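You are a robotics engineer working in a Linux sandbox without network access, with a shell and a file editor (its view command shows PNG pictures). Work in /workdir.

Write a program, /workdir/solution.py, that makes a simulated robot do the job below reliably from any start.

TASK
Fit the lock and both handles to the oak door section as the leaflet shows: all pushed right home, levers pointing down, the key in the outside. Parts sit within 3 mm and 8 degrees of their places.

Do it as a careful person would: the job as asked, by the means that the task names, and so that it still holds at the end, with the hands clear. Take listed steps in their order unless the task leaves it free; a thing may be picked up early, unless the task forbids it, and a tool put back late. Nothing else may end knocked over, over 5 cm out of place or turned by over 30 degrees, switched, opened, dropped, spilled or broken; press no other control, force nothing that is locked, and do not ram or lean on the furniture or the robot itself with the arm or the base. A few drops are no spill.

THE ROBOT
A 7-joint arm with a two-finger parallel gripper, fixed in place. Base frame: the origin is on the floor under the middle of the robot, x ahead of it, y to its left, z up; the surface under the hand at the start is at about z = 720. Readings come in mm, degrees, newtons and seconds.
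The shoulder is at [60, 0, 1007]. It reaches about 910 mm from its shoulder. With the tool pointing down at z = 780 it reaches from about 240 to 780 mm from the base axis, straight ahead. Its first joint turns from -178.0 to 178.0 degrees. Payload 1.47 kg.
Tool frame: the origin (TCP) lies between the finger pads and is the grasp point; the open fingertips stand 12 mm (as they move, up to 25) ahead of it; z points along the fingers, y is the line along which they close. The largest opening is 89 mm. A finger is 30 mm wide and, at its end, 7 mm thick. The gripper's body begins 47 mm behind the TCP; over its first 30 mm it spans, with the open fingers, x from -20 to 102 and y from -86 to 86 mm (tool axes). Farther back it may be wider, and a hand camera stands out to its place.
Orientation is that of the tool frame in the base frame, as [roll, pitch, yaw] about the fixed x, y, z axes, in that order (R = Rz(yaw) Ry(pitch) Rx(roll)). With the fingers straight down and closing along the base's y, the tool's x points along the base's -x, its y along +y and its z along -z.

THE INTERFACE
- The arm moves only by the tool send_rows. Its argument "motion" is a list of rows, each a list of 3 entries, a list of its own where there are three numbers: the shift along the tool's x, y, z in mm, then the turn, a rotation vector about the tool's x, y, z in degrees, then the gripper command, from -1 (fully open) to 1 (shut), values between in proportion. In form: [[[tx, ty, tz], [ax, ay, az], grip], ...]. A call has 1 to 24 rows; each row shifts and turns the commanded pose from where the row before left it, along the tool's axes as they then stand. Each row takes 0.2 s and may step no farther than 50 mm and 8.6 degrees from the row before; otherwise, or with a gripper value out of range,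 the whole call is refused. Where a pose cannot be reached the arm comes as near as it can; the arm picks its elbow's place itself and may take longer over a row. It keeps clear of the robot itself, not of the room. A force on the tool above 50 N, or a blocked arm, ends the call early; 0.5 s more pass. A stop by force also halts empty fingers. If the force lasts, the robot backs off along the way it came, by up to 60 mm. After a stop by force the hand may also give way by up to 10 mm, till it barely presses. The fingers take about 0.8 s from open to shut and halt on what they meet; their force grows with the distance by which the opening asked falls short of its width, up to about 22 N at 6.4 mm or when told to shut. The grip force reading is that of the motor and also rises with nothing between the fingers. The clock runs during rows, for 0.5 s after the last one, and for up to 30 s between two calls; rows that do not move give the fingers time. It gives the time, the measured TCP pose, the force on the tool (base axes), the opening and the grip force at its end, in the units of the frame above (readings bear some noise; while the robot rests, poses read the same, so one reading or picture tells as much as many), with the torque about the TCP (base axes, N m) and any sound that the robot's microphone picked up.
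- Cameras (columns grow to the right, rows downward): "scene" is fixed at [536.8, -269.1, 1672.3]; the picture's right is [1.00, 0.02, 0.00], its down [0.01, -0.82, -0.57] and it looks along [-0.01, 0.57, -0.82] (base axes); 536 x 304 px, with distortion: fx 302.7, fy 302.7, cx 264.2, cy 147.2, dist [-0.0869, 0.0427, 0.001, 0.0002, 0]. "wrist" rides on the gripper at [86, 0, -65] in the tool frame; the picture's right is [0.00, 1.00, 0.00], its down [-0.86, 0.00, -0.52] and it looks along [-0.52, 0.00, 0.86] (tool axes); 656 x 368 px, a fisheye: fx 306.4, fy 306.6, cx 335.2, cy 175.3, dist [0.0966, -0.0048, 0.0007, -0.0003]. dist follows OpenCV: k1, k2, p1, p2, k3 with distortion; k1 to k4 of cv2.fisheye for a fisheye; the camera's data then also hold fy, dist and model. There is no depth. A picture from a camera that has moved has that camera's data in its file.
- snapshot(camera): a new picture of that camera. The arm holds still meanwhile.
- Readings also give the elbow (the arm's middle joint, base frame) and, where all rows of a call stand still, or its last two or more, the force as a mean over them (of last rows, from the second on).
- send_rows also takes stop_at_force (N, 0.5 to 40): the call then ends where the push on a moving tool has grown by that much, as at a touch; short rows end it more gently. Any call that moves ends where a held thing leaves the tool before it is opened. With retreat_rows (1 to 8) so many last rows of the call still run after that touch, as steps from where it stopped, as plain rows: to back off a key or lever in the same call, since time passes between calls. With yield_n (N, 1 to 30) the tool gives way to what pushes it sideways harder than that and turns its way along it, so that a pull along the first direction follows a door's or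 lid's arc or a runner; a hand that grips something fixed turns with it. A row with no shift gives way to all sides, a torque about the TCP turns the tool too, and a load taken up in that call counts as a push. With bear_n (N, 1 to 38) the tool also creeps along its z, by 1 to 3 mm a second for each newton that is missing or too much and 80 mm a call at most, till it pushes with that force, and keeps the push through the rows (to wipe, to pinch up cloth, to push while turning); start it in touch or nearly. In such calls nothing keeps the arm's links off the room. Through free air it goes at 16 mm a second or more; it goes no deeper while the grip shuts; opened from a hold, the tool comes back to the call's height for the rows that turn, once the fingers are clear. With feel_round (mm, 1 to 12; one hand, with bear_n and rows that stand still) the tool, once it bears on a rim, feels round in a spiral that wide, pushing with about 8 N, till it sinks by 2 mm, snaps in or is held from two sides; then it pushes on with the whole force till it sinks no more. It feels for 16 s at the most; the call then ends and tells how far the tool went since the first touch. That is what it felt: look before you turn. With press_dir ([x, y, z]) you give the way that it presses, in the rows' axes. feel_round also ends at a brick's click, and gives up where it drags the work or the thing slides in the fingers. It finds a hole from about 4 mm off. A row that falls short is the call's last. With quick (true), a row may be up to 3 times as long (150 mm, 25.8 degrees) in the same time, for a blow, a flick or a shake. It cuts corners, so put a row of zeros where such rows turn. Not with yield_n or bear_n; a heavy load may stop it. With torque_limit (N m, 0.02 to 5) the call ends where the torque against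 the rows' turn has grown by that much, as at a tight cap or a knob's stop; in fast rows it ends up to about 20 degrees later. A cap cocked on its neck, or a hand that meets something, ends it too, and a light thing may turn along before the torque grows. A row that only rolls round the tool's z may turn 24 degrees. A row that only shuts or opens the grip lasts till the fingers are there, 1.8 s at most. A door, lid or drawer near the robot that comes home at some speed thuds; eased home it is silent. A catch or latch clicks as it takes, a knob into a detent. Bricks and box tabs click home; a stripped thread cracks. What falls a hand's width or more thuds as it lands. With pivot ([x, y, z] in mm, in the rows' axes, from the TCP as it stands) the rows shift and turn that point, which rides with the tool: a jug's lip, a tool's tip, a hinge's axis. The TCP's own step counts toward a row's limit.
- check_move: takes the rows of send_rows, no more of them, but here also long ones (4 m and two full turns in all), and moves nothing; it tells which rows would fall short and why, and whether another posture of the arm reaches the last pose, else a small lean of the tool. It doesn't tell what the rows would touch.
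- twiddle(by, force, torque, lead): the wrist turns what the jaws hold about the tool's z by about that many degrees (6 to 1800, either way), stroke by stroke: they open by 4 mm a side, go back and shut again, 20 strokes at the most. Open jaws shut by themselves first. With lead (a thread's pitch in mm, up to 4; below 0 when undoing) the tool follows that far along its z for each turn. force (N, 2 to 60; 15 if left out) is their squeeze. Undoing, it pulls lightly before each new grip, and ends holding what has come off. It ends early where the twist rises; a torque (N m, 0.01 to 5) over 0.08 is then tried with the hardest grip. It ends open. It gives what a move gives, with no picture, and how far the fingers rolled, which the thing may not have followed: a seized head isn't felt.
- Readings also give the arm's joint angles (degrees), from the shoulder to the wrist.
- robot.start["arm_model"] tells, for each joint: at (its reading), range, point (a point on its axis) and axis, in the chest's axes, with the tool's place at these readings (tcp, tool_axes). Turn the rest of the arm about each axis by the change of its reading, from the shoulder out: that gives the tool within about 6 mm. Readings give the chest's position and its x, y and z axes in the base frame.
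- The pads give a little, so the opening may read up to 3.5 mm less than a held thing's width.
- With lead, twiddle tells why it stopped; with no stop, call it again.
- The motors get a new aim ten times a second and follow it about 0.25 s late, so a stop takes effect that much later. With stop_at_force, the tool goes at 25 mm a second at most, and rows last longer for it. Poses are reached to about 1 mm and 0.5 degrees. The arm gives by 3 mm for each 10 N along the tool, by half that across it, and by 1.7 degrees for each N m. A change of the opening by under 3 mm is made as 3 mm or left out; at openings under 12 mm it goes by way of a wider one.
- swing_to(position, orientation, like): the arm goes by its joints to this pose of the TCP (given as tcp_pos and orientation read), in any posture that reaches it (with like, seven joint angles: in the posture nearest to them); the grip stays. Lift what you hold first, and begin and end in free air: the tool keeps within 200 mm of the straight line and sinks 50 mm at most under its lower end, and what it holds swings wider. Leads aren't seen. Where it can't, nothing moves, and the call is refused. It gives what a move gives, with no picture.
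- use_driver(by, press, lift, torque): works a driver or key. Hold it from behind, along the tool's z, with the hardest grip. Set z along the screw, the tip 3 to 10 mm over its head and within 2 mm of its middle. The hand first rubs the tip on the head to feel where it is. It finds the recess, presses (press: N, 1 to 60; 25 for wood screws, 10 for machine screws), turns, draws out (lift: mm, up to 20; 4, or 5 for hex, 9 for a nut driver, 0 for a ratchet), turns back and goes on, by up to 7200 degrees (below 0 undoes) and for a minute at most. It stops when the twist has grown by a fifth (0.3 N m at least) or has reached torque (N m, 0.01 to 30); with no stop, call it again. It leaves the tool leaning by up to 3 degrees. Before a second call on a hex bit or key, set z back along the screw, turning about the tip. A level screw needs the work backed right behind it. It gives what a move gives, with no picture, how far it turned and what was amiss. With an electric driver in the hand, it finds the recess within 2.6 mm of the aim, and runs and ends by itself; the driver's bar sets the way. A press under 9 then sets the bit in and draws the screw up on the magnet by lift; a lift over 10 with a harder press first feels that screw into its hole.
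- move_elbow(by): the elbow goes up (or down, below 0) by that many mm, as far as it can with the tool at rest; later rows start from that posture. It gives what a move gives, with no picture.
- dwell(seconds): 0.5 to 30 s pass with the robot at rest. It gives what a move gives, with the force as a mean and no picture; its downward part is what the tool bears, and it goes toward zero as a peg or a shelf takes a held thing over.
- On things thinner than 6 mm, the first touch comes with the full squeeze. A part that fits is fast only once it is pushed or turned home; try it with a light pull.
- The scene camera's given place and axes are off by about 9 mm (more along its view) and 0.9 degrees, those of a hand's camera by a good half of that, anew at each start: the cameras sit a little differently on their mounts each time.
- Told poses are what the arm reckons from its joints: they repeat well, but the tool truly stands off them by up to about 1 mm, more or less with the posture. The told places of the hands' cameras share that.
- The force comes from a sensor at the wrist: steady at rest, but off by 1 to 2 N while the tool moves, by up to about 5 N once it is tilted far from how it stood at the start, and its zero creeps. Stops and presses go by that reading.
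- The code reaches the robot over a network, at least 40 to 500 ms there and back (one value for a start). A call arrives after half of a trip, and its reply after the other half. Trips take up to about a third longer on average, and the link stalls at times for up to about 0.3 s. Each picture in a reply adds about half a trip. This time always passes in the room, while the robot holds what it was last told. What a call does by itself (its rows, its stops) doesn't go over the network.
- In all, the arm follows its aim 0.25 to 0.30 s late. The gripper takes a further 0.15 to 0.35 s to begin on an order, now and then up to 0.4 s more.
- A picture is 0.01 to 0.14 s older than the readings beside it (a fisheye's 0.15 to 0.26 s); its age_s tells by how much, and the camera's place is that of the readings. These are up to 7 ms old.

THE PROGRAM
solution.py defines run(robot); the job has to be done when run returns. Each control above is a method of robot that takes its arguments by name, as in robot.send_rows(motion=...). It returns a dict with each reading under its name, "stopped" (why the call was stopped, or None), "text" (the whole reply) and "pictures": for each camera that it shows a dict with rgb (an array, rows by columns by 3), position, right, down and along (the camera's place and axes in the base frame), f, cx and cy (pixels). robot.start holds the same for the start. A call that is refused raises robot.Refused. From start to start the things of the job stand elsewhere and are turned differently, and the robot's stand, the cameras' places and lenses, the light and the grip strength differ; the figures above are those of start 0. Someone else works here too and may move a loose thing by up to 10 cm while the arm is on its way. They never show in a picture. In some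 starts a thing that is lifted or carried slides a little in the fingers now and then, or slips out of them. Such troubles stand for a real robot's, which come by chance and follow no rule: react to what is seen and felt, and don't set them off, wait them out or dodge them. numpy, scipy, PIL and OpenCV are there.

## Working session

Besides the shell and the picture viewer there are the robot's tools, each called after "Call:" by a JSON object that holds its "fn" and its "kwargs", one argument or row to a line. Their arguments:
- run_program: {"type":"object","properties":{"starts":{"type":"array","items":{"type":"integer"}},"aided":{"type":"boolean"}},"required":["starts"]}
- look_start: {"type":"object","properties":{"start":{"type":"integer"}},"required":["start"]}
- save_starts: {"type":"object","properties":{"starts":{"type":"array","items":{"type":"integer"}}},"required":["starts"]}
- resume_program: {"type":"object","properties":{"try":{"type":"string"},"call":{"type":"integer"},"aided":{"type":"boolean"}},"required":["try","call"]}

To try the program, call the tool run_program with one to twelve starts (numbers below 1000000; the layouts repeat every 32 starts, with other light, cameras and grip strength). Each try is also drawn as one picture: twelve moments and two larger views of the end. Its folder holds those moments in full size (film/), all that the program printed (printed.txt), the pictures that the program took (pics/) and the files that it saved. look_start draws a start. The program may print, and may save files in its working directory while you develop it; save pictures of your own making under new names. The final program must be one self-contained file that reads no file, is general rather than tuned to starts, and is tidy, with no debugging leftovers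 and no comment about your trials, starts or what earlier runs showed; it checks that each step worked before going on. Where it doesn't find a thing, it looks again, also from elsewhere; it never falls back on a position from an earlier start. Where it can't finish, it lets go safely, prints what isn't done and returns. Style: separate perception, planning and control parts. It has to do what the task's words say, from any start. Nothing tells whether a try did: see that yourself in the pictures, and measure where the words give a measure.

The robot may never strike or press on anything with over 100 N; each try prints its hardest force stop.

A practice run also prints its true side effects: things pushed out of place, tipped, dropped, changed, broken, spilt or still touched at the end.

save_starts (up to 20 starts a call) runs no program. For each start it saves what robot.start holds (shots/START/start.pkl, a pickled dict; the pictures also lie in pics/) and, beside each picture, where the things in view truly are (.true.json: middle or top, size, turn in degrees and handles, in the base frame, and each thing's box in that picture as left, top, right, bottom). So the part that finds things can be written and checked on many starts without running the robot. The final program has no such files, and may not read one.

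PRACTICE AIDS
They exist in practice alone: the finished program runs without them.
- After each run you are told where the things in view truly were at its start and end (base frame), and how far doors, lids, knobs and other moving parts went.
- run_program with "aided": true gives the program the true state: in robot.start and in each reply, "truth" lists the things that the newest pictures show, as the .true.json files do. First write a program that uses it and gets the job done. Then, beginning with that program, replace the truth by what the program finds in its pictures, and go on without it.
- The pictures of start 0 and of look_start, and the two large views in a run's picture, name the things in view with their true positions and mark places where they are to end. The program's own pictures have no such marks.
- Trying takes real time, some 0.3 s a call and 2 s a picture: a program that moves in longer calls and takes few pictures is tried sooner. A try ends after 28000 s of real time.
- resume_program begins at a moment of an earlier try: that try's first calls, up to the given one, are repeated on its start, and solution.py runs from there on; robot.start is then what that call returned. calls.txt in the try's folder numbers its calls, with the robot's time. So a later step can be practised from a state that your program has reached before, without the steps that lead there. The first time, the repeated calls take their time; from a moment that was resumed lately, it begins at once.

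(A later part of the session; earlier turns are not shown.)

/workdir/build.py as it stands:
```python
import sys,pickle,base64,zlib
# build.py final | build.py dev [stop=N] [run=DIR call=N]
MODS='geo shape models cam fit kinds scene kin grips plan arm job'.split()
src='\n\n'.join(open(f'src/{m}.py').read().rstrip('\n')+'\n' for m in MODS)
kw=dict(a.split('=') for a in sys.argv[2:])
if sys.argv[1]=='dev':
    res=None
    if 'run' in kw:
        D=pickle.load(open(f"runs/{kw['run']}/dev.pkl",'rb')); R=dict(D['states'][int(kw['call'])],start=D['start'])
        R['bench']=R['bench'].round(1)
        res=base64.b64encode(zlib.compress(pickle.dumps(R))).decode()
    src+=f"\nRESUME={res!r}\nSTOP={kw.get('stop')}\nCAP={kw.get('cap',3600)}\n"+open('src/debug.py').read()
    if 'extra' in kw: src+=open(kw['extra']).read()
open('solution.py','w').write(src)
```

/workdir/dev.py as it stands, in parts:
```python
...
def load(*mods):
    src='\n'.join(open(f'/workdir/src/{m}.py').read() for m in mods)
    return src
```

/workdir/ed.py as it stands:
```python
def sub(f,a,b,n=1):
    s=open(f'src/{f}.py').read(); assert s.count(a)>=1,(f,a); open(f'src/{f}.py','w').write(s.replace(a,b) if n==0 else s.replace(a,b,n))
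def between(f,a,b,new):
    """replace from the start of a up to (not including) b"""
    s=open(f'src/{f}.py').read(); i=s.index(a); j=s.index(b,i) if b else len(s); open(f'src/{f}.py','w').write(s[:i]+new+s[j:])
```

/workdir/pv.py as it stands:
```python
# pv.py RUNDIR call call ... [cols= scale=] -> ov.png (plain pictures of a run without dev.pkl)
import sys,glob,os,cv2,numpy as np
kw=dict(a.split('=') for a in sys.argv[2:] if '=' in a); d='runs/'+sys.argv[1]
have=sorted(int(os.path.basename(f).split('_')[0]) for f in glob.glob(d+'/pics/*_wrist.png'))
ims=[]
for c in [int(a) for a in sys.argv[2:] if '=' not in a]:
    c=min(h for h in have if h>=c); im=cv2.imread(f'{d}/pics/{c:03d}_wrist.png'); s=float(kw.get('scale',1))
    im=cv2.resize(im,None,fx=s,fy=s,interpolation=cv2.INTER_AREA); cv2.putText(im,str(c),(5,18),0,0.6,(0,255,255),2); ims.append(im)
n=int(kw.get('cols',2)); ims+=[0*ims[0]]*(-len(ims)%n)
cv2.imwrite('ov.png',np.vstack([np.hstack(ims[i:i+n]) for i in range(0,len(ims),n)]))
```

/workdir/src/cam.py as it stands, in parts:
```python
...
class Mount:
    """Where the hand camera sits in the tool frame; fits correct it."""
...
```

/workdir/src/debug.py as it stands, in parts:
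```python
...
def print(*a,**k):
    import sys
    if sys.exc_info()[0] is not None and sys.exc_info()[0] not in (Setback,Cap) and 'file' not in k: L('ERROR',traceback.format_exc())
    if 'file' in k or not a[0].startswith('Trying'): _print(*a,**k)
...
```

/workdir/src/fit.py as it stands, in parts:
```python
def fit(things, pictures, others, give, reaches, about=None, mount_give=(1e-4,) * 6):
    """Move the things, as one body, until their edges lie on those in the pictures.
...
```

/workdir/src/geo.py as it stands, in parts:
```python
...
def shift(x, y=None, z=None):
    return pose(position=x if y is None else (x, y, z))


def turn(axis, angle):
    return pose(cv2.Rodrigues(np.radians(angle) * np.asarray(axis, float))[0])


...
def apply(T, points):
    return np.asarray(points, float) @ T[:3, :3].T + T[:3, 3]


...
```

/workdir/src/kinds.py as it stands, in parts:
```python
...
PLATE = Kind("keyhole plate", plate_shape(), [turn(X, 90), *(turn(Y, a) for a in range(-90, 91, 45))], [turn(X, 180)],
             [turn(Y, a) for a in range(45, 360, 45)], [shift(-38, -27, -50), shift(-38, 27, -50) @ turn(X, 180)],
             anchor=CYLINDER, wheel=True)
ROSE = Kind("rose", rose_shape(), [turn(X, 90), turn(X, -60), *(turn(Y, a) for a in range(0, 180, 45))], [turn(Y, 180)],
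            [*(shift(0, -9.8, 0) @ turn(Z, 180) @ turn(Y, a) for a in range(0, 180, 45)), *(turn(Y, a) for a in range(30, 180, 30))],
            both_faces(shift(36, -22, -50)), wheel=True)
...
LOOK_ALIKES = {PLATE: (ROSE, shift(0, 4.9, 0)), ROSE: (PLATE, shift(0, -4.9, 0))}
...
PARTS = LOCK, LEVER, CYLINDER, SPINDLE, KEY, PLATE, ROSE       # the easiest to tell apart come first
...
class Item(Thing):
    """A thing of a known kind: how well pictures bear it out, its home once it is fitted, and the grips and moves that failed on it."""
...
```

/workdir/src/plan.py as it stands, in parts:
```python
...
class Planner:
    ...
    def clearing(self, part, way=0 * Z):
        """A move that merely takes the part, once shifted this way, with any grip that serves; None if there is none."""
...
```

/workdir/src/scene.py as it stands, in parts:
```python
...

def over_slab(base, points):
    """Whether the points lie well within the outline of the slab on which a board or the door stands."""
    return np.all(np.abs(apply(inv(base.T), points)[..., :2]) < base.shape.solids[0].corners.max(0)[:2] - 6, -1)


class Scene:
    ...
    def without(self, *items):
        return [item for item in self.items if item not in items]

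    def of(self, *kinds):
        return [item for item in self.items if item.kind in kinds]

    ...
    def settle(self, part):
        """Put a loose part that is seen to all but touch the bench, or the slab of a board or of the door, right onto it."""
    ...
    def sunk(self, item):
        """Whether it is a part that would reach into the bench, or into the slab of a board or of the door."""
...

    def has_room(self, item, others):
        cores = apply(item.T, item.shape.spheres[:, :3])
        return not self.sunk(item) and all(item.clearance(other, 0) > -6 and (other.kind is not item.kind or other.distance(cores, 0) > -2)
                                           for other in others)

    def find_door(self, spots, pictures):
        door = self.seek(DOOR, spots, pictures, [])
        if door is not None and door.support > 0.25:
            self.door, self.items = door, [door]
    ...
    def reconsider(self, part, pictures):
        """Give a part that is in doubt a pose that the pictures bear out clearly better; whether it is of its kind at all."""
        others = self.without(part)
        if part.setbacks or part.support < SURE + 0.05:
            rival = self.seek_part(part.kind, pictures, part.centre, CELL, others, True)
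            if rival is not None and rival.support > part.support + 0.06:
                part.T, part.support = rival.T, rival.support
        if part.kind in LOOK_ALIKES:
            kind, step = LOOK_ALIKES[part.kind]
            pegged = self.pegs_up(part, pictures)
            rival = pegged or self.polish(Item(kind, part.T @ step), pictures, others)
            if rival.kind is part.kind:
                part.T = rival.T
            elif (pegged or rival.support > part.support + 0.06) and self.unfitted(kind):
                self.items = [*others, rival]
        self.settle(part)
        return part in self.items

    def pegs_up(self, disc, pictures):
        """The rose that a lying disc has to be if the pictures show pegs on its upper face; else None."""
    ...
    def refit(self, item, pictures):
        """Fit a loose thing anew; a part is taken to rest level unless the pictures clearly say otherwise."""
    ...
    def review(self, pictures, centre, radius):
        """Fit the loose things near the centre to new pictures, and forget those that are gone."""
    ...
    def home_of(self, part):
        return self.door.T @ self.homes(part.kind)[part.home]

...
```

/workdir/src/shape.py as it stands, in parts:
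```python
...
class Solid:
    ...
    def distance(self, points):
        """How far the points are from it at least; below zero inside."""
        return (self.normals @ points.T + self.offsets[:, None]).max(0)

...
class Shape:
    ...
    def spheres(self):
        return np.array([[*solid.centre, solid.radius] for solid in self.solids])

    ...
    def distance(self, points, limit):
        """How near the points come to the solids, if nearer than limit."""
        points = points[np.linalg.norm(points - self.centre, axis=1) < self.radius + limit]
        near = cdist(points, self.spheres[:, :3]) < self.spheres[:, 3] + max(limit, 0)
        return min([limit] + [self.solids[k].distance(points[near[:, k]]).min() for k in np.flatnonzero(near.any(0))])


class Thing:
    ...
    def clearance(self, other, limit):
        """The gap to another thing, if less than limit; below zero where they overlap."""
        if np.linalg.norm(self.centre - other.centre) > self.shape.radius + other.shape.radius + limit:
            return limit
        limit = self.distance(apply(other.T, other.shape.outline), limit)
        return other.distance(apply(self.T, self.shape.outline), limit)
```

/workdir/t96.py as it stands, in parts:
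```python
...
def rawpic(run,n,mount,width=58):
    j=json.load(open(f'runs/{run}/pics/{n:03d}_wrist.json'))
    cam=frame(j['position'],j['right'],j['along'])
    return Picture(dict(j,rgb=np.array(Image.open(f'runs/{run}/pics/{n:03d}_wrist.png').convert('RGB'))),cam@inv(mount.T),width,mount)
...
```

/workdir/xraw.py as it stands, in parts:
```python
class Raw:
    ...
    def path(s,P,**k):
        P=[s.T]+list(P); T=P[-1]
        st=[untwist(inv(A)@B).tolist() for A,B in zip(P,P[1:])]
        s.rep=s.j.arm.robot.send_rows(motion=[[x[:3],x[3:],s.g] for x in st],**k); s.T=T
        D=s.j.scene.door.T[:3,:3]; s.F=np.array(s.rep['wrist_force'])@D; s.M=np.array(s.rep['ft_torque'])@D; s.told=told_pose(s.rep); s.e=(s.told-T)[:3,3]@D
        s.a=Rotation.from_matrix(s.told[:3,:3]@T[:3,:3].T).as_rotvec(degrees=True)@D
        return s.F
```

View /workdir/a.png

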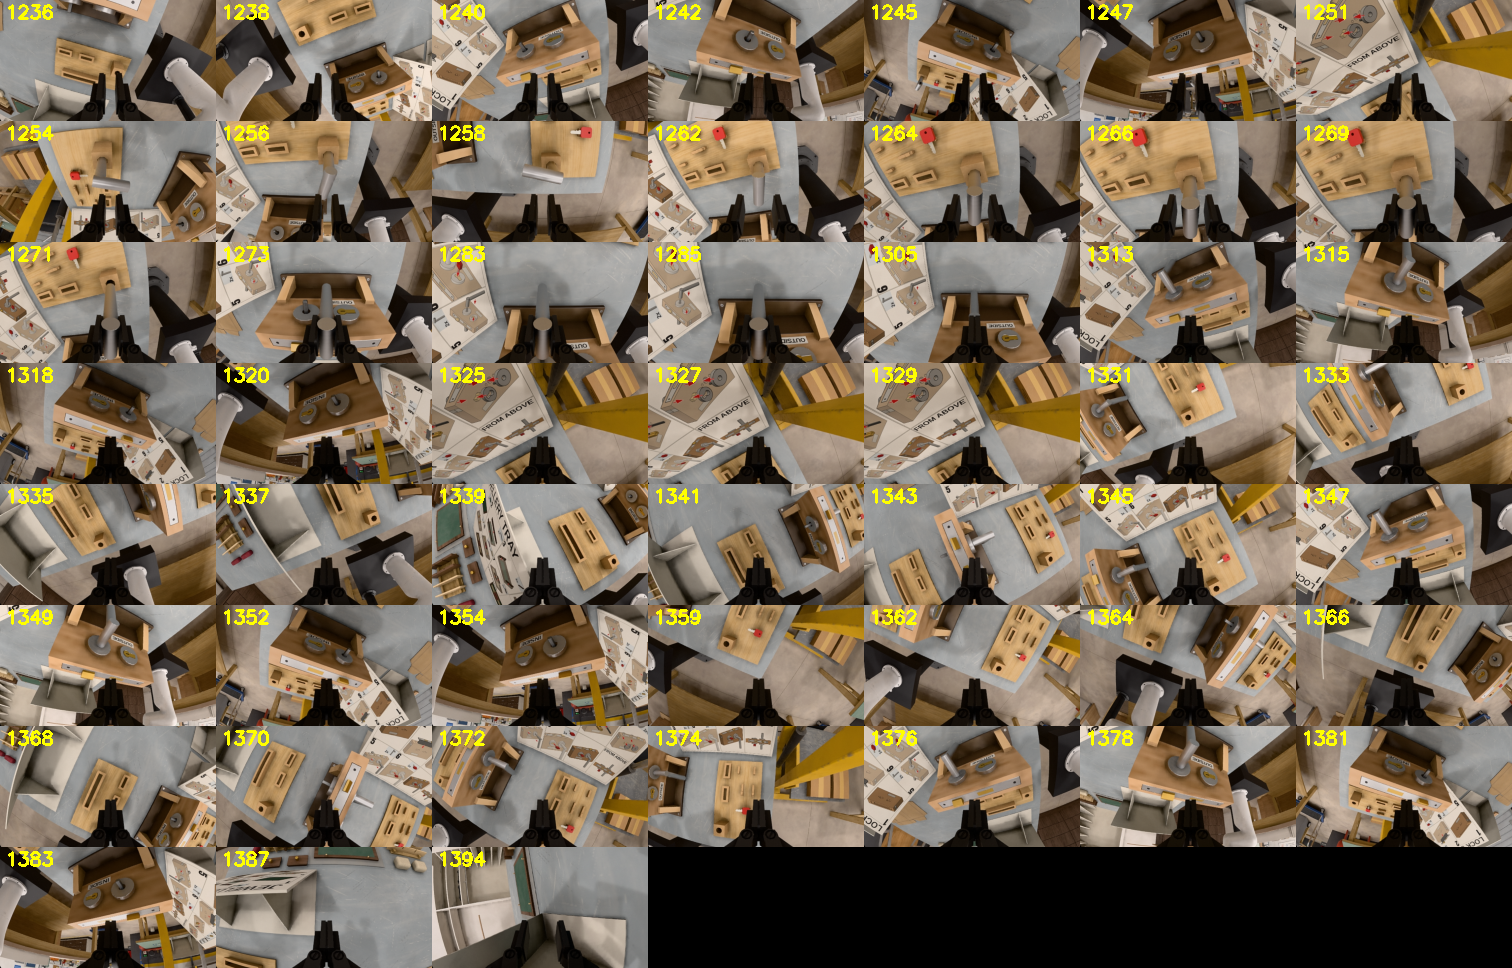

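```bash
cd /workdir && python3 pv.py 060_start217 $(ls runs/060_start217/pics/*_wrist.png | sed 's/.*\///;s/_.*//' | sort -n | awk '$1>=1170 && $1<=1238 {print $1+0}' ) cols=5 scale=0.46; cp ov.png a.png; python3 - <<'E'
import json,glob,os
for f in sorted(glob.glob('/workdir/runs/060_start217/pics/*_wrist.json'),key=lambda n:int(os.path.basename(n).split('_')[0])):
    n=int(os.path.basename(f).split('_')[0])
    if 1170<=n<=1240: j=json.load(open(f)); print(n,j['position'],j['along'])
E
awk '$2>2330 && $2<2470' runs/060_start217/calls.txt | awk '{printf "%s:%s:%s ",$1,$2,substr($4,1,2)}'
```

```text
1170 [237.6, -114.6, 904.2] [0.1362, 0.2518, -0.9581]
1175 [399.9, -38.9, 950.1] [-0.3437, 0.5958, -0.7259]
1177 [320.0, 98.6, 979.2] [0.1945, -0.3431, -0.919]
1181 [333.4, 50.7, 871.1] [0.0061, -0.5374, -0.8432]
1183 [327.1, 47.2, 832.2] [0.006, -0.5373, -0.8434]
1185 [324.7, 47.0, 813.2] [-0.0006, -0.5343, -0.8452]
1188 [324.6, 47.0, 813.3] [-0.0002, -0.5339, -0.8455]
1190 [324.8, 46.6, 858.5] [0.0013, -0.5351, -0.8448]
1195 [239.5, 21.1, 940.3] [0.8665, 0.4746, -0.1544]
1197 [241.0, 14.2, 920.6] [0.8419, 0.5175, -0.1528]
1210 [399.7, -39.2, 952.1] [-0.3428, 0.5945, -0.7274]
1212 [440.0, 112.2, 952.9] [-0.5914, -0.345, -0.7289]
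1214 [319.3, 97.8, 980.4] [0.2009, -0.3405, -0.9186]
1219 [282.7, 91.0, 994.4] [0.3138, -0.1778, -0.9327]
1221 [277.6, 94.8, 956.6] [0.3043, -0.1776, -0.9359]
1223 [274.4, 95.3, 936.1] [0.3089, -0.1677, -0.9362]
1226 [274.4, 95.3, 936.1] [0.3089, -0.1676, -0.9362]
1228 [274.5, 95.0, 1010.9] [0.3092, -0.1676, -0.9361]
1236 [417.7, -124.5, 1086.1] [-0.1368, 0.4204, -0.897]
1238 [425.2, 95.3, 1086.3] [-0.1707, -0.4089, -0.8965]
1240 [410.5, -293.9, 1055.7] [0.2716, 0.5867, -0.7629]
1149:2330.8:se 1150:2331.7:se 1151:2333.0:sw 1152:2333.2:sn 1153:2336.2:se 1154:2336.3:sn 1155:2341.6:se 1156:2341.7:sn 1157:2343.0:se 1158:2343.9:se 1159:2344.0:sn 1160:2348.8:se 1161:2348.9:sn 1162:2355.0:se 1163:2356.7:se 1164:2360.8:se 1165:2362.4:se 1166:2363.7:se 1167:2364.6:se 1168:2368.6:sw 1169:2368.7:sn 1170:2372.3:sw 1171:2372.4:sn 1172:2376.3:sw 1173:2376.4:sn 1174:2378.4:sw 1175:2378.5:sn 1176:2380.9:sw 1177:2383.3:sw 1178:2383.4:sn 1179:2385.7:sw 1180:2385.9:sn 1181:2388.8:se 1182:2399.9:sw 1183:2401.2:sw 1184:2401.3:sn 1185:2409.7:sw 1186:2411.9:sw 1187:2412.0:sn 1188:2414.6:sw 1189:2414.7:sn 1190:2417.5:sw 1191:2417.6:sn 1192:2421.8:se 1193:2422.7:se 1194:2425.8:sw 1195:2426.0:sn 1196:2429.1:se 1197:2429.2:sn 1198:2434.2:se 1199:2434.3:sn 1200:2435.9:se 1201:2436.8:se 1202:2436.9:sn 1203:2441.7:se 1204:2441.8:sn 1205:2446.8:se 1206:2446.9:sn 1207:2449.4:se 1208:2450.3:se 1209:2451.2:se 1210:2452.0:se 1211:2452.9:se 1212:2454.3:se 1213:2456.0:se 1214:2459.3:se 1215:2459.4:sn 1216:2461.6:se 1217:2461.7:sn 1218:2463.2:se 1219:2468.0:se 1220:2469.1:se 1221:2469.9:se 
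```

View /workdir/a.png

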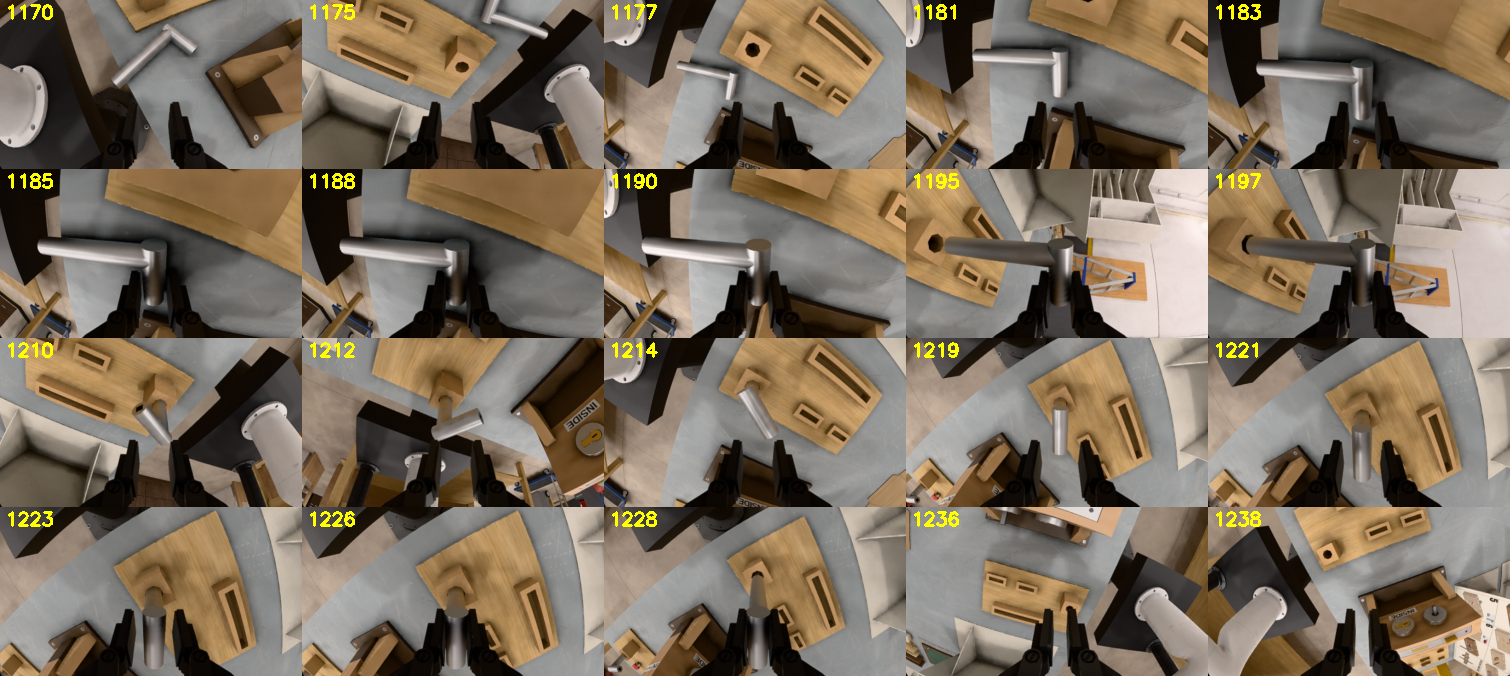

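```bash
cd /workdir && python3 - <<'E'
from ed import *
sub('scene','''    def has_room(self, item, others):
        cores = apply(item.T, item.shape.spheres[:, :3])
        return not self.sunk(item) and all(item.clearance(other, 0) > -6 and (other.kind is not item.kind or other.distance(cores, 0) > -2)
                                           for other in others)
''','''    def has_room(self, item, others):
        return not self.sunk(item) and all(item.clearance(other, 0) > -6 and not coincide(item, other) for other in others)

    def weed(self):
        """Of two loose parts that are seen in the same room, keep the one that is better borne out."""
        loose = sorted((item for item in self.of(*PARTS) if item.home is None), key=self.worth)
        self.items = self.without(*(worse for worse, better in itertools.combinations(loose, 2) if coincide(worse, better)))
''')
sub('scene','''def over_slab(base, points):''','''def coincide(item, other):
    """Whether they are things that look alike, and one fills the room of the other."""
    alike = item.kind is other.kind or item.kind in LOOK_ALIKES and other.kind in LOOK_ALIKES
    return alike and other.distance(apply(item.T, item.shape.spheres[:, :3]), 0) <= -2


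def over_slab(base, points):''')
sub('scene','''        self.settle(part)
        return part in self.items
''','''        self.settle(part)
        self.weed()
        return part in self.items
''')
E
grep -n "def distance" -A22 src/shape.py | sed -n 1,70p; grep -n "spheres" src/shape.py; grep -n "def plate_shape" -A22 src/models.py
cat > t97.py <<'E'
from t96 import *
plate=[i for i in sc.of(PLATE) if i.home==1][0]; plate.home=None
for k,r in enumerate(sc.of(ROSE)[:1]): r.home=1; r.T=sc.home_of(r)
m=Mount(st['mount'].copy())
P=[rawpic('060_start211',n,m) for n in (1131,1135,1137,1146)]
fit([sc.door],P,[],(0.1,0.1,0.1,.01,.01,.01),(10,6,4,2.5,2),mount_give=(6,6,6,1,1,1))
plate.T=pickle.load(open('p211.pkl','rb')); sc.refit(plate,P)
print('spheres',len(PLATE.shape.spheres),len(ROSE.shape.spheres))
for name,T in (('rose up',plate.T@shift(0,4.9,0)),('rose down',plate.T@turn(Z,180)@shift(0,4.9,0)),('rose off',plate.T@shift(4,6.9,3))):
    ph=Item(ROSE,T); print(name,coincide(ph,plate),coincide(plate,ph),round(ph.clearance(plate,0),1),sc.has_room(ph,[plate]))
for name,T in (('stacked',plate.T@shift(5,10,0)),('stacked low',plate.T@shift(5,7,0)),('beside',plate.T@shift(48,0,0))):
    ph=Item(PLATE,T); print(name,coincide(ph,plate))
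base=list(sc.items)
for kind,T in ((ROSE,plate.T@shift(0,4.9,0)),(PLATE,plate.T@shift(.5,.3,0))):
  for who in (0,1):
    sc.items=list(base); ph=Item(kind,T); sc.items.append(ph); sc.review(P,plate.centre,130)
    if who==0: print(kind.name,'before: clearing',pl.clearing(plate),'supports',round(plate.support,2),round(ph.support,2),ph in sc.items)
    r=sc.reconsider((plate,ph)[who],P)
    left=[i for i in sc.items if np.linalg.norm(i.centre-plate.centre)<30]
    print(' ->',who,r,[(i.kind.name,round(i.support,2)) for i in left],pl.clearing(left[0]) is not None)
E
python3 t97.py
```

```text
57:    def distance(self, points):
58-        """How far the points are from it at least; below zero inside."""
59-        return (self.normals @ points.T + self.offsets[:, None]).max(0)
60-
61-    def hides(self, eye, rays, slack=0.25):
62-        """Which of the rays from the eye pass through it before they end."""
63-        rate = self.normals @ rays.T
64-        with np.errstate(divide="ignore", invalid="ignore"):
65-            at = -(self.normals @ eye + self.offsets + slack)[:, None] / rate
66-        return np.where(rate < 0, at, 0).max(0) < np.where(rate >= 0, at, 1).min(0)
67-
68-
69-class Shape:
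70-    """Solids, and sample points on the edges that show in pictures."""
71-
72-    def __init__(self, spacing=5.0):
73-        self.spacing, self.solids, self.rods, self.templates = spacing, [], [], {}
74-        self.points, self.tangents, self.probes = np.zeros((3, 0, 3))
75-        self.colours = np.zeros(0, int)
76-
77-    def tint(self, colour, start, end, count=8):
78-        """A row of points that show this colour from any side."""
79-        self.probes, self.colours = np.r_[self.probes, np.linspace(start, end, count)], np.r_[self.colours, [colour] * count]
--
164:    def distance(self, points, limit):
165-        """How near the points come to the solids, if nearer than limit."""
166-        points = points[np.linalg.norm(points - self.centre, axis=1) < self.radius + limit]
167-        near = cdist(points, self.spheres[:, :3]) < self.spheres[:, 3] + max(limit, 0)
168-        return min([limit] + [self.solids[k].distance(points[near[:, k]]).min() for k in np.flatnonzero(near.any(0))])
169-
170-
171-class Thing:
172-    """A shape at a pose."""
173-
174-    def __init__(self, shape, T):
175-        self.shape, self.T = shape, T
176-
177-    @property
178-    def centre(self):
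179-        return apply(self.T, self.shape.centre)
180-
181-    def hides(self, eye, points):
182-        local = inv(self.T)
183-        return self.shape.hides(apply(local, eye), apply(local, points))
184-
185:    def distance(self, points, limit):
186-        return self.shape.distance(apply(inv(self.T), points), limit)
187-
188-    def clearance(self, other, limit):
189-        """The gap to another thing, if less than limit; below zero where they overlap."""
190-        if np.linalg.norm(self.centre - other.centre) > self.shape.radius + other.shape.radius + limit:
191-            return limit
192-        limit = self.distance(apply(other.T, other.shape.outline), limit)
193-        return other.distance(apply(self.T, self.shape.outline), limit)
121:    def spheres(self):
158:        towards = self.spheres[:, :3] - eye
159:        near = (unit(rays) @ towards.T) ** 2 > (towards ** 2).sum(1) - self.spheres[:, 3] ** 2
167:        near = cdist(points, self.spheres[:, :3]) < self.spheres[:, 3] + max(limit, 0)
127:def plate_shape():
128-    shape = Shape(2.5).tint(GREY, (-12, 0, 15), (12, 0, 15), 6).tint(GREY, (-12, 0, -15), (12, 0, -15), 6)
129-    shape.rod((0, 0), 24.7, -4.8, 4.8, ALONG_Y)
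130-    for y in (-4.8, 4.8):
131-        shape.mark(keyhole((7.6, 0), 9.45, -17, 6), y, ALONG_Y)
132-    return shape
133-
134-
135-def add_pegs(shape):
136-    return shape.rod((-19.2, 0), 2.75, 0, 12.4, ALONG_Y).rod((19.2, 0), 2.75, 0, 12.4, ALONG_Y)
137-
138-
139-def rose_shape():
140-    """Origin on the face that meets the door, the pegs towards +y."""
141-    shape = Shape(2.5).tint(GREY, (-12, -5, 15), (12, -5, 15), 6).tint(GREY, (-12, -5, -15), (12, -5, -15), 6)
142-    add_pegs(shape.rod((0, 0), 24.7, -9.8, 0, ALONG_Y))
143-    return shape.mark(arc((0, 0), 7.1), 0, ALONG_Y).mark(arc((0, 0), 7.1), -9.8, ALONG_Y)
144-
145-
146-def lever_shape():
147-    """Origin at the socket's mouth, which faces +y; the grip points along -z."""
148-    shape = Shape(3).tint(GREY, (0, -6, 0), (0, -50, 0), 5).tint(GREY, (0, -46.6, -12), (0, -46.6, -108), 10)
149-    shape.rod((0, 0), 9.3, -58.3, 0, ALONG_Y).rod((0, -46.6), 9.1, -114.5, -9.3, ALONG_Z, (True, False))
spheres 1 3
rose up True True -0.0 False
rose down True True -0.0 False
rose off True True -4.5 False
stacked False
stacked low False
beside False
rose before: clearing None supports 0.57 0.48 True
 -> 0 True [('keyhole plate', np.float64(0.57))] True
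 -> 1 False [('keyhole plate', np.float64(0.61))] True
keyhole plate before: clearing None supports 0.63 0.57 True
 -> 0 True [('keyhole plate', np.float64(0.63))] True
 -> 1 False [('keyhole plate', np.float64(0.61))] True
```

```bash
cd /workdir && python3 build.py final && python3 - <<'E'
import ast,re,collections
s=open('solution.py').read(); t=ast.parse(s)
names=collections.Counter(re.findall(r'[A-Za-z_]\w*',s))
defs=[n.name for n in ast.walk(t) if isinstance(n,(ast.FunctionDef,ast.ClassDef))]
print('unused',[d for d in defs if names[d]<2],max(map(len,s.split('\n'))))
exec(compile(s,'s','exec'),{})
E
cp solution.py bak/solution_final_061.py; cp -r src bak/src_061
```

```text
unused [] 146
```

Call:
{"fn": "run_program", "kwargs": {
  "starts": [220,221,222,223,224,225,226,227,228,229,230,231],
  "aided": false
}}

```text
start 220: the program ran to its end; ended at 2046 s after 1188 calls; force stops 0; side effects: none; picture: runs/061_start220/film.png
truly, at the start (base frame, mm): sash lock middle [187.0, 760.0, 772.0], turned -46.0 degrees; square spindle middle [680.0, 239.0, 747.0], turned -46.0 degrees; lock cylinder middle [633.0, 180.0, 751.0], turned -46.0 degrees; lever rose middle [235.0, 583.0, 745.0], turned 91.0 degrees; keyhole plate middle [245.0, 685.0, 754.0], turned -46.0 degrees; steel lever middle [108.0, 524.0, 734.0], turned -152.0 degrees; lever rose middle [415.0, 92.0, 745.0], turned -87.0 degrees; keyhole plate middle [560.0, 228.0, 754.0], turned -46.0 degrees; steel lever middle [438.0, 205.0, 729.0], turned 160.0 degrees; door key middle [570.0, 137.0, 747.0], turned -46.0 degrees
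truly, at the end (base frame, mm): sash lock middle [371.0, 435.0, 879.0], turned -45.0 degrees; lock cylinder middle [344.0, 407.0, 860.0], turned -44.0 degrees; lever rose middle [382.0, 475.0, 860.0], turned 135.0 degrees; keyhole plate middle [324.0, 427.0, 859.0], turned -45.0 degrees; steel lever middle [353.0, 502.0, 807.0], turned 135.0 degrees; lever rose middle [411.0, 446.0, 860.0], turned -45.0 degrees; keyhole plate middle [364.0, 389.0, 859.0], turned -45.0 degrees; steel lever middle [440.0, 417.0, 806.0], turned -45.0 degrees; door key middle [373.0, 388.0, 859.0], turned -44.0 degrees; lock board middle [199.0, 703.0, 752.0], turned -46.0 degrees; leaflet middle [711.0, 452.0, 853.0], turned -45.0 degrees
truly, parts that move: brown sample box lid flap turns from 90 (shut) to 0 (open) degrees: 0 at the start, 0 to 0 on the way, 0 at the end; brown sample box right lid wing turns from 90 (shut) to 0 (open) degrees: 0 at the start, 0 to 0 on the way, 0 at the end
Trying again: the rose slipped from the fingers.
Trying again: the rose slipped from the fingers.
Trying again: the rose has moved far in the fingers.
Trying again: the lever slipped from the fingers.
Trying again: the lever slipped from the fingers.
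All parts are fitted and home.

start 221: the program ran to its end; ended at 1632 s after 908 calls; force stops 0; side effects: none; picture: runs/061_start221/film.png
truly, at the start (base frame, mm): sash lock middle [337.0, 576.0, 772.0], turned 124.0 degrees; square spindle middle [707.0, 146.0, 747.0], turned -43.0 degrees; lock cylinder middle [663.0, 84.0, 751.0], turned -43.0 degrees; lever rose middle [418.0, 534.0, 754.0], turned -120.0 degrees; keyhole plate middle [362.0, 512.0, 754.0], turned -55.0 degrees; steel lever middle [206.0, 359.0, 729.0], turned -56.0 degrees; lever rose middle [579.0, -27.0, 754.0], turned -129.0 degrees; keyhole plate middle [588.0, 128.0, 754.0], turned -43.0 degrees; steel lever middle [392.0, 89.0, 729.0], turned 9.0 degrees; door key middle [603.0, 38.0, 747.0], turned -43.0 degrees
truly, at the end (base frame, mm): sash lock middle [442.0, 293.0, 879.0], turned -45.0 degrees; lock cylinder middle [414.0, 267.0, 860.0], turned -45.0 degrees; lever rose middle [482.0, 304.0, 860.0], turned -45.0 degrees; keyhole plate middle [434.0, 247.0, 859.0], turned -45.0 degrees; steel lever middle [425.0, 361.0, 806.0], turned 136.0 degrees; lever rose middle [453.0, 333.0, 860.0], turned 135.0 degrees; keyhole plate middle [396.0, 285.0, 859.0], turned -45.0 degrees; steel lever middle [510.0, 276.0, 806.0], turned -46.0 degrees; door key middle [443.0, 247.0, 859.0], turned -45.0 degrees; lock board middle [319.0, 537.0, 752.0], turned -55.0 degrees; leaflet middle [768.0, 324.0, 853.0], turned -48.0 degrees
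truly, parts that move: brown sample box lid flap turns from 90 (shut) to 0 (open) degrees: 0 at the start, 0 to 0 on the way, 0 at the end; brown sample box right lid wing turns from 90 (shut) to 0 (open) degrees: 0 at the start, 0 to 0 on the way, 0 at the end; brown sample box lid turns from 90 (shut) to 0 (open) degrees: 0 at the start, 0 to 0 on the way, 0 at the end; brown sample box left lid wing turns from 90 (shut) to 0 (open) degrees: 0 at the start, 0 to 0 on the way, 0 at the end
All parts are fitted and home.

start 222: the program ran to its end; ended at 1971 s after 916 calls; force stops 0; side effects: none; picture: runs/061_start222/film.png
truly, at the start (base frame, mm): sash lock middle [156.0, 617.0, 763.0], turned 137.0 degrees; square spindle middle [694.0, 186.0, 747.0], turned -48.0 degrees; lock cylinder middle [644.0, 129.0, 751.0], turned -48.0 degrees; lever rose middle [386.0, 472.0, 745.0], turned -73.0 degrees; keyhole plate middle [297.0, 515.0, 754.0], turned -48.0 degrees; steel lever middle [217.0, 418.0, 791.0], turned 132.0 degrees; lever rose middle [495.0, 144.0, 754.0], turned -163.0 degrees; keyhole plate middle [573.0, 179.0, 754.0], turned -48.0 degrees; steel lever middle [435.0, 202.0, 729.0], turned -46.0 degrees; door key middle [580.0, 88.0, 747.0], turned -48.0 degrees
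truly, at the end (base frame, mm): sash lock middle [442.0, 364.0, 879.0], turned -45.0 degrees; lock cylinder middle [414.0, 338.0, 860.0], turned -45.0 degrees; lever rose middle [482.0, 375.0, 860.0], turned -45.0 degrees; keyhole plate middle [395.0, 357.0, 859.0], turned -45.0 degrees; steel lever middle [511.0, 347.0, 806.0], turned -45.0 degrees; lever rose middle [453.0, 404.0, 860.0], turned 135.0 degrees; keyhole plate middle [434.0, 318.0, 859.0], turned -45.0 degrees; steel lever middle [425.0, 432.0, 807.0], turned 135.0 degrees; door key middle [443.0, 318.0, 859.0], turned -45.0 degrees; lock board middle [251.0, 535.0, 752.0], turned -48.0 degrees
truly, parts that move: brown sample box lid flap turns from 90 (shut) to 0 (open) degrees: 0 at the start, 0 to 0 on the way, 0 at the end
Trying again: the lever is not where it was.
Trying again: something is not where it was.
All parts are fitted and home.

start 223: the program ran to its end; ended at 1363 s after 837 calls; force stops 0; side effects: none; picture: runs/061_start223/film.png
truly, at the start (base frame, mm): sash lock middle [441.0, 715.0, 763.0], turned -102.0 degrees; square spindle middle [753.0, 230.0, 747.0], turned -33.0 degrees; lock cylinder middle [721.0, 161.0, 751.0], turned -33.0 degrees; lever rose middle [358.0, 607.0, 754.0], turned -41.0 degrees; keyhole plate middle [311.0, 558.0, 754.0], turned -28.0 degrees; steel lever middle [268.0, 439.0, 791.0], turned 152.0 degrees; lever rose middle [477.0, 225.0, 745.0], turned -14.0 degrees; keyhole plate middle [639.0, 191.0, 754.0], turned -33.0 degrees; steel lever middle [556.0, 96.0, 791.0], turned -33.0 degrees; door key middle [670.0, 105.0, 747.0], turned -33.0 degrees
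truly, at the end (base frame, mm): sash lock middle [478.0, 399.0, 879.0], turned -45.0 degrees; lock cylinder middle [451.0, 372.0, 860.0], turned -45.0 degrees; lever rose middle [488.0, 439.0, 860.0], turned 135.0 degrees; keyhole plate middle [431.0, 393.0, 859.0], turned -45.0 degrees; steel lever middle [460.0, 467.0, 806.0], turned 135.0 degrees; lever rose middle [517.0, 410.0, 860.0], turned -45.0 degrees; keyhole plate middle [470.0, 354.0, 859.0], turned -45.0 degrees; steel lever middle [546.0, 382.0, 806.0], turned -45.0 degrees; door key middle [479.0, 352.0, 859.0], turned -45.0 degrees; lock board middle [262.0, 562.0, 752.0], turned -28.0 degrees; leaflet middle [823.0, 405.0, 853.0], turned -45.0 degrees
truly, parts that move: brown sample box lid flap turns from 90 (shut) to 0 (open) degrees: 0 at the start, 0 to 0 on the way, 0 at the end; brown sample box right lid wing turns from 90 (shut) to 0 (open) degrees: 0 at the start, 0 to 0 on the way, 0 at the end; brown sample box lid turns from 90 (shut) to 0 (open) degrees: 0 at the start, 0 to 0 on the way, 0 at the end; brown sample box left lid wing turns from 90 (shut) to 0 (open) degrees: 0 at the start, 0 to 0 on the way, 0 at the end
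All parts are fitted and home.

start 224: the program ran to its end; ended at 1511 s after 864 calls; force stops 0; side effects: none; picture: runs/061_start224/film.png
truly, at the start (base frame, mm): sash lock middle [323.0, 626.0, 772.0], turned -58.0 degrees; square spindle middle [792.0, 146.0, 747.0], turned -42.0 degrees; lock cylinder middle [750.0, 84.0, 751.0], turned -42.0 degrees; lever rose middle [389.0, 368.0, 745.0], turned -162.0 degrees; keyhole plate middle [364.0, 541.0, 754.0], turned -58.0 degrees; steel lever middle [227.0, 367.0, 730.0], turned 128.0 degrees; lever rose middle [510.0, 235.0, 745.0], turned 64.0 degrees; keyhole plate middle [673.0, 125.0, 754.0], turned -42.0 degrees; steel lever middle [459.0, 165.0, 729.0], turned -4.0 degrees; door key middle [691.0, 36.0, 747.0], turned -42.0 degrees
truly, at the end (base frame, mm): sash lock middle [478.0, 329.0, 879.0], turned -45.0 degrees; lock cylinder middle [451.0, 302.0, 860.0], turned -45.0 degrees; lever rose middle [488.0, 369.0, 860.0], turned 135.0 degrees; keyhole plate middle [470.0, 283.0, 859.0], turned -45.0 degrees; steel lever middle [460.0, 396.0, 806.0], turned 135.0 degrees; lever rose middle [517.0, 340.0, 860.0], turned -45.0 degrees; keyhole plate middle [431.0, 322.0, 859.0], turned -45.0 degrees; steel lever middle [546.0, 312.0, 806.0], turned -45.0 degrees; door key middle [479.0, 283.0, 859.0], turned -45.0 degrees; lock board middle [324.0, 568.0, 752.0], turned -58.0 degrees
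truly, parts that move: brown sample box lid flap turns from 90 (shut) to 0 (open) degrees: 0 at the start, 0 to 0 on the way, 0 at the end
All parts are fitted and home.

start 225: the program ran to its end; ended at 1878 s after 968 calls; force stops 0; side effects: none; picture: runs/061_start225/film.png
truly, at the start (base frame, mm): sash lock middle [221.0, 747.0, 772.0], turned -179.0 degrees; square spindle middle [579.0, 327.0, 747.0], turned -37.0 degrees; lock cylinder middle [541.0, 261.0, 751.0], turned -37.0 degrees; lever rose middle [70.0, 700.0, 731.0], turned -31.0 degrees; keyhole plate middle [190.0, 582.0, 754.0], turned -46.0 degrees; steel lever middle [112.0, 483.0, 791.0], turned 134.0 degrees; lever rose middle [326.0, 532.0, 745.0], turned 1.0 degrees; keyhole plate middle [461.0, 297.0, 754.0], turned -37.0 degrees; steel lever middle [296.0, 199.0, 734.0], turned 126.0 degrees; door key middle [486.0, 209.0, 747.0], turned -37.0 degrees; cylinder board middle [485.0, 253.0, 752.0], turned -37.0 degrees
truly, at the end (base frame, mm): sash lock middle [371.0, 435.0, 879.0], turned -45.0 degrees; lock cylinder middle [344.0, 408.0, 860.0], turned -46.0 degrees; lever rose middle [382.0, 475.0, 860.0], turned 135.0 degrees; steel lever middle [440.0, 418.0, 806.0], turned -44.0 degrees; keyhole plate middle [324.0, 428.0, 859.0], turned -45.0 degrees; steel lever middle [354.0, 502.0, 806.0], turned 136.0 degrees; lock board middle [144.0, 601.0, 752.0], turned -46.0 degrees; cylinder board middle [485.0, 254.0, 752.0], turned -37.0 degrees; leaflet middle [717.0, 455.0, 853.0], turned -45.0 degrees
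truly, parts that move: brown sample box lid flap turns from 90 (shut) to 0 (open) degrees: 0 at the start, 0 to 0 on the way, 0 at the end; brown sample box right lid wing turns from 90 (shut) to 0 (open) degrees: 0 at the start, 0 to 0 on the way, 0 at the end
All parts are fitted and home.

start 226: the program ran to its end; ended at 2149 s after 1116 calls; force stops 0; side effects: none; picture: runs/061_start226/film.png
truly, at the start (base frame, mm): sash lock middle [-8.0, 745.0, 763.0], turned 129.0 degrees; square spindle middle [608.0, 304.0, 747.0], turned -45.0 degrees; lock cylinder middle [562.0, 244.0, 751.0], turned -45.0 degrees; lever rose middle [244.0, 786.0, 731.0], turned -132.0 degrees; keyhole plate middle [131.0, 649.0, 754.0], turned -47.0 degrees; steel lever middle [159.0, 515.0, 729.0], turned 154.0 degrees; lever rose middle [304.0, 278.0, 745.0], turned 59.0 degrees; keyhole plate middle [488.0, 290.0, 754.0], turned -45.0 degrees; steel lever middle [335.0, 448.0, 738.0], turned -8.0 degrees; door key middle [501.0, 200.0, 747.0], turned -45.0 degrees; cylinder board middle [506.0, 244.0, 752.0], turned -45.0 degrees
truly, at the end (base frame, mm): sash lock middle [300.0, 506.0, 879.0], turned -45.0 degrees; lock cylinder middle [274.0, 479.0, 860.0], turned -45.0 degrees; steel lever middle [282.0, 573.0, 807.0], turned 136.0 degrees; lever rose middle [312.0, 545.0, 860.0], turned 135.0 degrees; keyhole plate middle [254.0, 498.0, 859.0], turned -45.0 degrees; steel lever middle [370.0, 489.0, 806.0], turned -44.0 degrees; lock board middle [86.0, 668.0, 752.0], turned -47.0 degrees; leaflet middle [641.0, 533.0, 853.0], turned -44.0 degrees
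truly, parts that move: brown sample box lid flap turns from 90 (shut) to 0 (open) degrees: 0 at the start, 0 to 0 on the way, 0 at the end; brown sample box right lid wing turns from 90 (shut) to 0 (open) degrees: 0 at the start, 0 to 0 on the way, 0 at the end; brown sample box lid turns from 90 (shut) to 0 (open) degrees: 0 at the start, 0 to 0 on the way, 0 at the end; brown sample box left lid wing turns from 90 (shut) to 0 (open) degrees: 0 at the start, 0 to 0 on the way, 0 at the end
All parts are fitted and home.

start 227: the program ran to its end; ended at 2277 s after 1239 calls; force stops 0; side effects: none; picture: runs/061_start227/film.png
truly, at the start (base frame, mm): sash lock middle [512.0, 298.0, 772.0], turned -95.0 degrees; square spindle middle [563.0, -392.0, 747.0], turned -89.0 degrees; lock cylinder middle [488.0, -403.0, 751.0], turned -89.0 degrees; lever rose middle [372.0, 133.0, 731.0], turned 95.0 degrees; keyhole plate middle [494.0, 204.0, 754.0], turned -95.0 degrees; steel lever middle [278.0, 54.0, 729.0], turned 40.0 degrees; lever rose middle [265.0, -223.0, 745.0], turned -4.0 degrees; keyhole plate middle [466.0, -318.0, 754.0], turned -89.0 degrees; steel lever middle [364.0, -235.0, 734.0], turned -4.0 degrees; door key middle [413.0, -392.0, 747.0], turned -89.0 degrees
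truly, at the end (base frame, mm): sash lock middle [470.0, -55.0, 879.0], turned -90.0 degrees; lock cylinder middle [432.0, -56.0, 860.0], turned -90.0 degrees; lever rose middle [506.0, -34.0, 860.0], turned 90.0 degrees; keyhole plate middle [433.0, -27.0, 859.0], turned -90.0 degrees; steel lever middle [506.0, 5.0, 806.0], turned 90.0 degrees; lever rose middle [506.0, -76.0, 860.0], turned -90.0 degrees; keyhole plate middle [432.0, -82.0, 859.0], turned -90.0 degrees; steel lever middle [508.0, -116.0, 806.0], turned -88.0 degrees; door key middle [438.0, -90.0, 859.0], turned -90.0 degrees; lock board middle [477.0, 251.0, 752.0], turned -95.0 degrees
truly, parts that move: brown sample box lid flap turns from 90 (shut) to 0 (open) degrees: 0 at the start, 0 to 0 on the way, 0 at the end; brown sample box lid turns from 90 (shut) to 0 (open) degrees: 0 at the start, 0 to 0 on the way, 0 at the end; brown sample box left lid wing turns from 90 (shut) to 0 (open) degrees: 0 at the start, 0 to 0 on the way, 0 at the end; brown sample box right lid wing turns from 90 (shut) to 0 (open) degrees: 0 at the start, 0 to 0 on the way, 0 at the end; brown sample box back wall turns from 90 (shut) to 0 (open) degrees: -0 at the start, -0 to -0 on the way, -0 at the end; brown sample box right back ear turns from 90 (shut) to 0 (open) degrees: 0 at the start, 0 to 0 on the way, 0 at the end
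Trying again: the rose slipped from the fingers.
Trying again: the lever does not go in.
All parts are fitted and home.

start 228: the program ran to its end; ended at 1463 s after 840 calls; force stops 0; side effects: none; picture: runs/061_start228/film.png
truly, at the start (base frame, mm): sash lock middle [257.0, 720.0, 772.0], turned -26.0 degrees; square spindle middle [686.0, 311.0, 747.0], turned -34.0 degrees; lock cylinder middle [652.0, 243.0, 751.0], turned -34.0 degrees; lever rose middle [228.0, 533.0, 754.0], turned 17.0 degrees; keyhole plate middle [337.0, 669.0, 754.0], turned -26.0 degrees; steel lever middle [353.0, 556.0, 735.0], turned -36.0 degrees; lever rose middle [575.0, 360.0, 754.0], turned 39.0 degrees; keyhole plate middle [571.0, 274.0, 754.0], turned -34.0 degrees; steel lever middle [486.0, 180.0, 791.0], turned -34.0 degrees; door key middle [600.0, 188.0, 747.0], turned -34.0 degrees
truly, at the end (base frame, mm): sash lock middle [442.0, 435.0, 879.0], turned -45.0 degrees; lock cylinder middle [414.0, 408.0, 860.0], turned -44.0 degrees; lever rose middle [453.0, 475.0, 860.0], turned 135.0 degrees; keyhole plate middle [395.0, 428.0, 859.0], turned -45.0 degrees; steel lever middle [424.0, 502.0, 807.0], turned 136.0 degrees; steel lever middle [511.0, 418.0, 806.0], turned -44.0 degrees; lock board middle [288.0, 671.0, 752.0], turned -26.0 degrees; leaflet middle [786.0, 455.0, 853.0], turned -45.0 degrees; cylinder board middle [597.0, 232.0, 752.0], turned -34.0 degrees
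truly, parts that move: brown sample box lid flap turns from 90 (shut) to 0 (open) degrees: 0 at the start, 0 to 0 on the way, 0 at the end
All parts are fitted and home.

start 229: the program ran to its end; ended at 2070 s after 1123 calls; force stops 0; side effects: none; picture: runs/061_start229/film.png
truly, at the start (base frame, mm): sash lock middle [275.0, 611.0, 772.0], turned -45.0 degrees; square spindle middle [786.0, 205.0, 747.0], turned -52.0 degrees; lock cylinder middle [734.0, 150.0, 751.0], turned -52.0 degrees; lever rose middle [191.0, 646.0, 734.0], turned 135.0 degrees; keyhole plate middle [335.0, 537.0, 754.0], turned -45.0 degrees; steel lever middle [370.0, 459.0, 735.0], turned -137.0 degrees; lever rose middle [453.0, 179.0, 745.0], turned 35.0 degrees; keyhole plate middle [665.0, 204.0, 754.0], turned -52.0 degrees; steel lever middle [488.0, 89.0, 733.0], turned 129.0 degrees; door key middle [667.0, 113.0, 747.0], turned -52.0 degrees; lock board middle [289.0, 555.0, 752.0], turned -45.0 degrees
truly, at the end (base frame, mm): sash lock middle [513.0, 364.0, 879.0], turned -45.0 degrees; lock cylinder middle [485.0, 337.0, 860.0], turned -45.0 degrees; lever rose middle [553.0, 375.0, 860.0], turned -45.0 degrees; keyhole plate middle [467.0, 356.0, 859.0], turned -45.0 degrees; steel lever middle [496.0, 432.0, 806.0], turned 135.0 degrees; lever rose middle [524.0, 404.0, 860.0], turned 135.0 degrees; keyhole plate middle [505.0, 318.0, 859.0], turned -45.0 degrees; steel lever middle [581.0, 346.0, 806.0], turned -45.0 degrees; door key middle [514.0, 318.0, 859.0], turned -45.0 degrees; lock board middle [289.0, 554.0, 752.0], turned -45.0 degrees; leaflet middle [832.0, 410.0, 853.0], turned -44.0 degrees; cylinder board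 middle [678.0, 157.0, 752.0], turned -52.0 degrees
truly, parts that move: brown sample box lid flap turns from 90 (shut) to 0 (open) degrees: 0 at the start, 0 to 0 on the way, 0 at the end
Trying again: the fingers had no room at the rose.
Trying again: the fingers had no room at the rose.
All parts are fitted and home.

start 230: the program ran to its end; ended at 1425 s after 823 calls; force stops 0; side effects: none; picture: runs/061_start230/film.png
truly, at the start (base frame, mm): sash lock middle [274.0, 582.0, 772.0], turned -68.0 degrees; square spindle middle [721.0, 185.0, 747.0], turned -44.0 degrees; lock cylinder middle [675.0, 124.0, 751.0], turned -44.0 degrees; lever rose middle [143.0, 404.0, 745.0], turned -155.0 degrees; keyhole plate middle [300.0, 490.0, 754.0], turned -68.0 degrees; steel lever middle [191.0, 427.0, 791.0], turned 112.0 degrees; lever rose middle [763.0, 86.0, 745.0], turned 120.0 degrees; keyhole plate middle [601.0, 169.0, 754.0], turned -44.0 degrees; steel lever middle [428.0, 207.0, 729.0], turned -8.0 degrees; door key middle [614.0, 79.0, 747.0], turned -44.0 degrees; lock board middle [265.0, 524.0, 752.0], turned -68.0 degrees
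truly, at the end (base frame, mm): sash lock middle [443.0, 364.0, 879.0], turned -45.0 degrees; lock cylinder middle [415.0, 337.0, 860.0], turned -45.0 degrees; lever rose middle [453.0, 404.0, 860.0], turned 135.0 degrees; keyhole plate middle [435.0, 318.0, 859.0], turned -45.0 degrees; steel lever middle [511.0, 347.0, 806.0], turned -44.0 degrees; lever rose middle [482.0, 375.0, 860.0], turned -45.0 degrees; keyhole plate middle [396.0, 357.0, 859.0], turned -45.0 degrees; steel lever middle [425.0, 432.0, 806.0], turned 135.0 degrees; door key middle [444.0, 318.0, 859.0], turned -45.0 degrees; lock board middle [265.0, 524.0, 752.0], turned -68.0 degrees
truly, parts that move: brown sample box lid flap turns from 90 (shut) to 0 (open) degrees: 0 at the start, 0 to 0 on the way, 0 at the end
All parts are fitted and home.

start 231: the program ran to its end; ended at 1452 s after 744 calls; force stops 0; side effects: none; picture: runs/061_start231/film.png
truly, at the start (base frame, mm): sash lock middle [229.0, 674.0, 772.0], turned -57.0 degrees; square spindle middle [630.0, 205.0, 747.0], turned -46.0 degrees; lock cylinder middle [583.0, 146.0, 751.0], turned -46.0 degrees; lever rose middle [180.0, 409.0, 745.0], turned 81.0 degrees; keyhole plate middle [193.0, 570.0, 754.0], turned -47.0 degrees; steel lever middle [113.0, 472.0, 791.0], turned 133.0 degrees; lever rose middle [368.0, 253.0, 745.0], turned 47.0 degrees; keyhole plate middle [509.0, 193.0, 754.0], turned -46.0 degrees; steel lever middle [407.0, 119.0, 791.0], turned -46.0 degrees; door key middle [520.0, 103.0, 747.0], turned -46.0 degrees; leaflet middle [667.0, 412.0, 853.0], turned -49.0 degrees; cylinder board middle [526.0, 147.0, 752.0], turned -46.0 degrees
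truly, at the end (base frame, mm): sash lock middle [336.0, 400.0, 879.0], turned -45.0 degrees; lock cylinder middle [309.0, 373.0, 860.0], turned -45.0 degrees; lever rose middle [347.0, 439.0, 860.0], turned 135.0 degrees; keyhole plate middle [328.0, 353.0, 859.0], turned -45.0 degrees; steel lever middle [405.0, 382.0, 806.0], turned -45.0 degrees; lever rose middle [376.0, 410.0, 860.0], turned -45.0 degrees; keyhole plate middle [289.0, 393.0, 859.0], turned -45.0 degrees; steel lever middle [318.0, 467.0, 806.0], turned 135.0 degrees; door key middle [337.0, 353.0, 859.0], turned -45.0 degrees; lock board middle [147.0, 589.0, 752.0], turned -47.0 degrees; leaflet middle [667.0, 412.0, 853.0], turned -49.0 degrees
truly, parts that move: brown sample box lid flap turns from 90 (shut) to 0 (open) degrees: 0 at the start, 0 to 0 on the way, 0 at the end; brown sample box right lid wing turns from 90 (shut) to 0 (open) degrees: 0 at the start, 0 to 0 on the way, 0 at the end
All parts are fitted and home.
```

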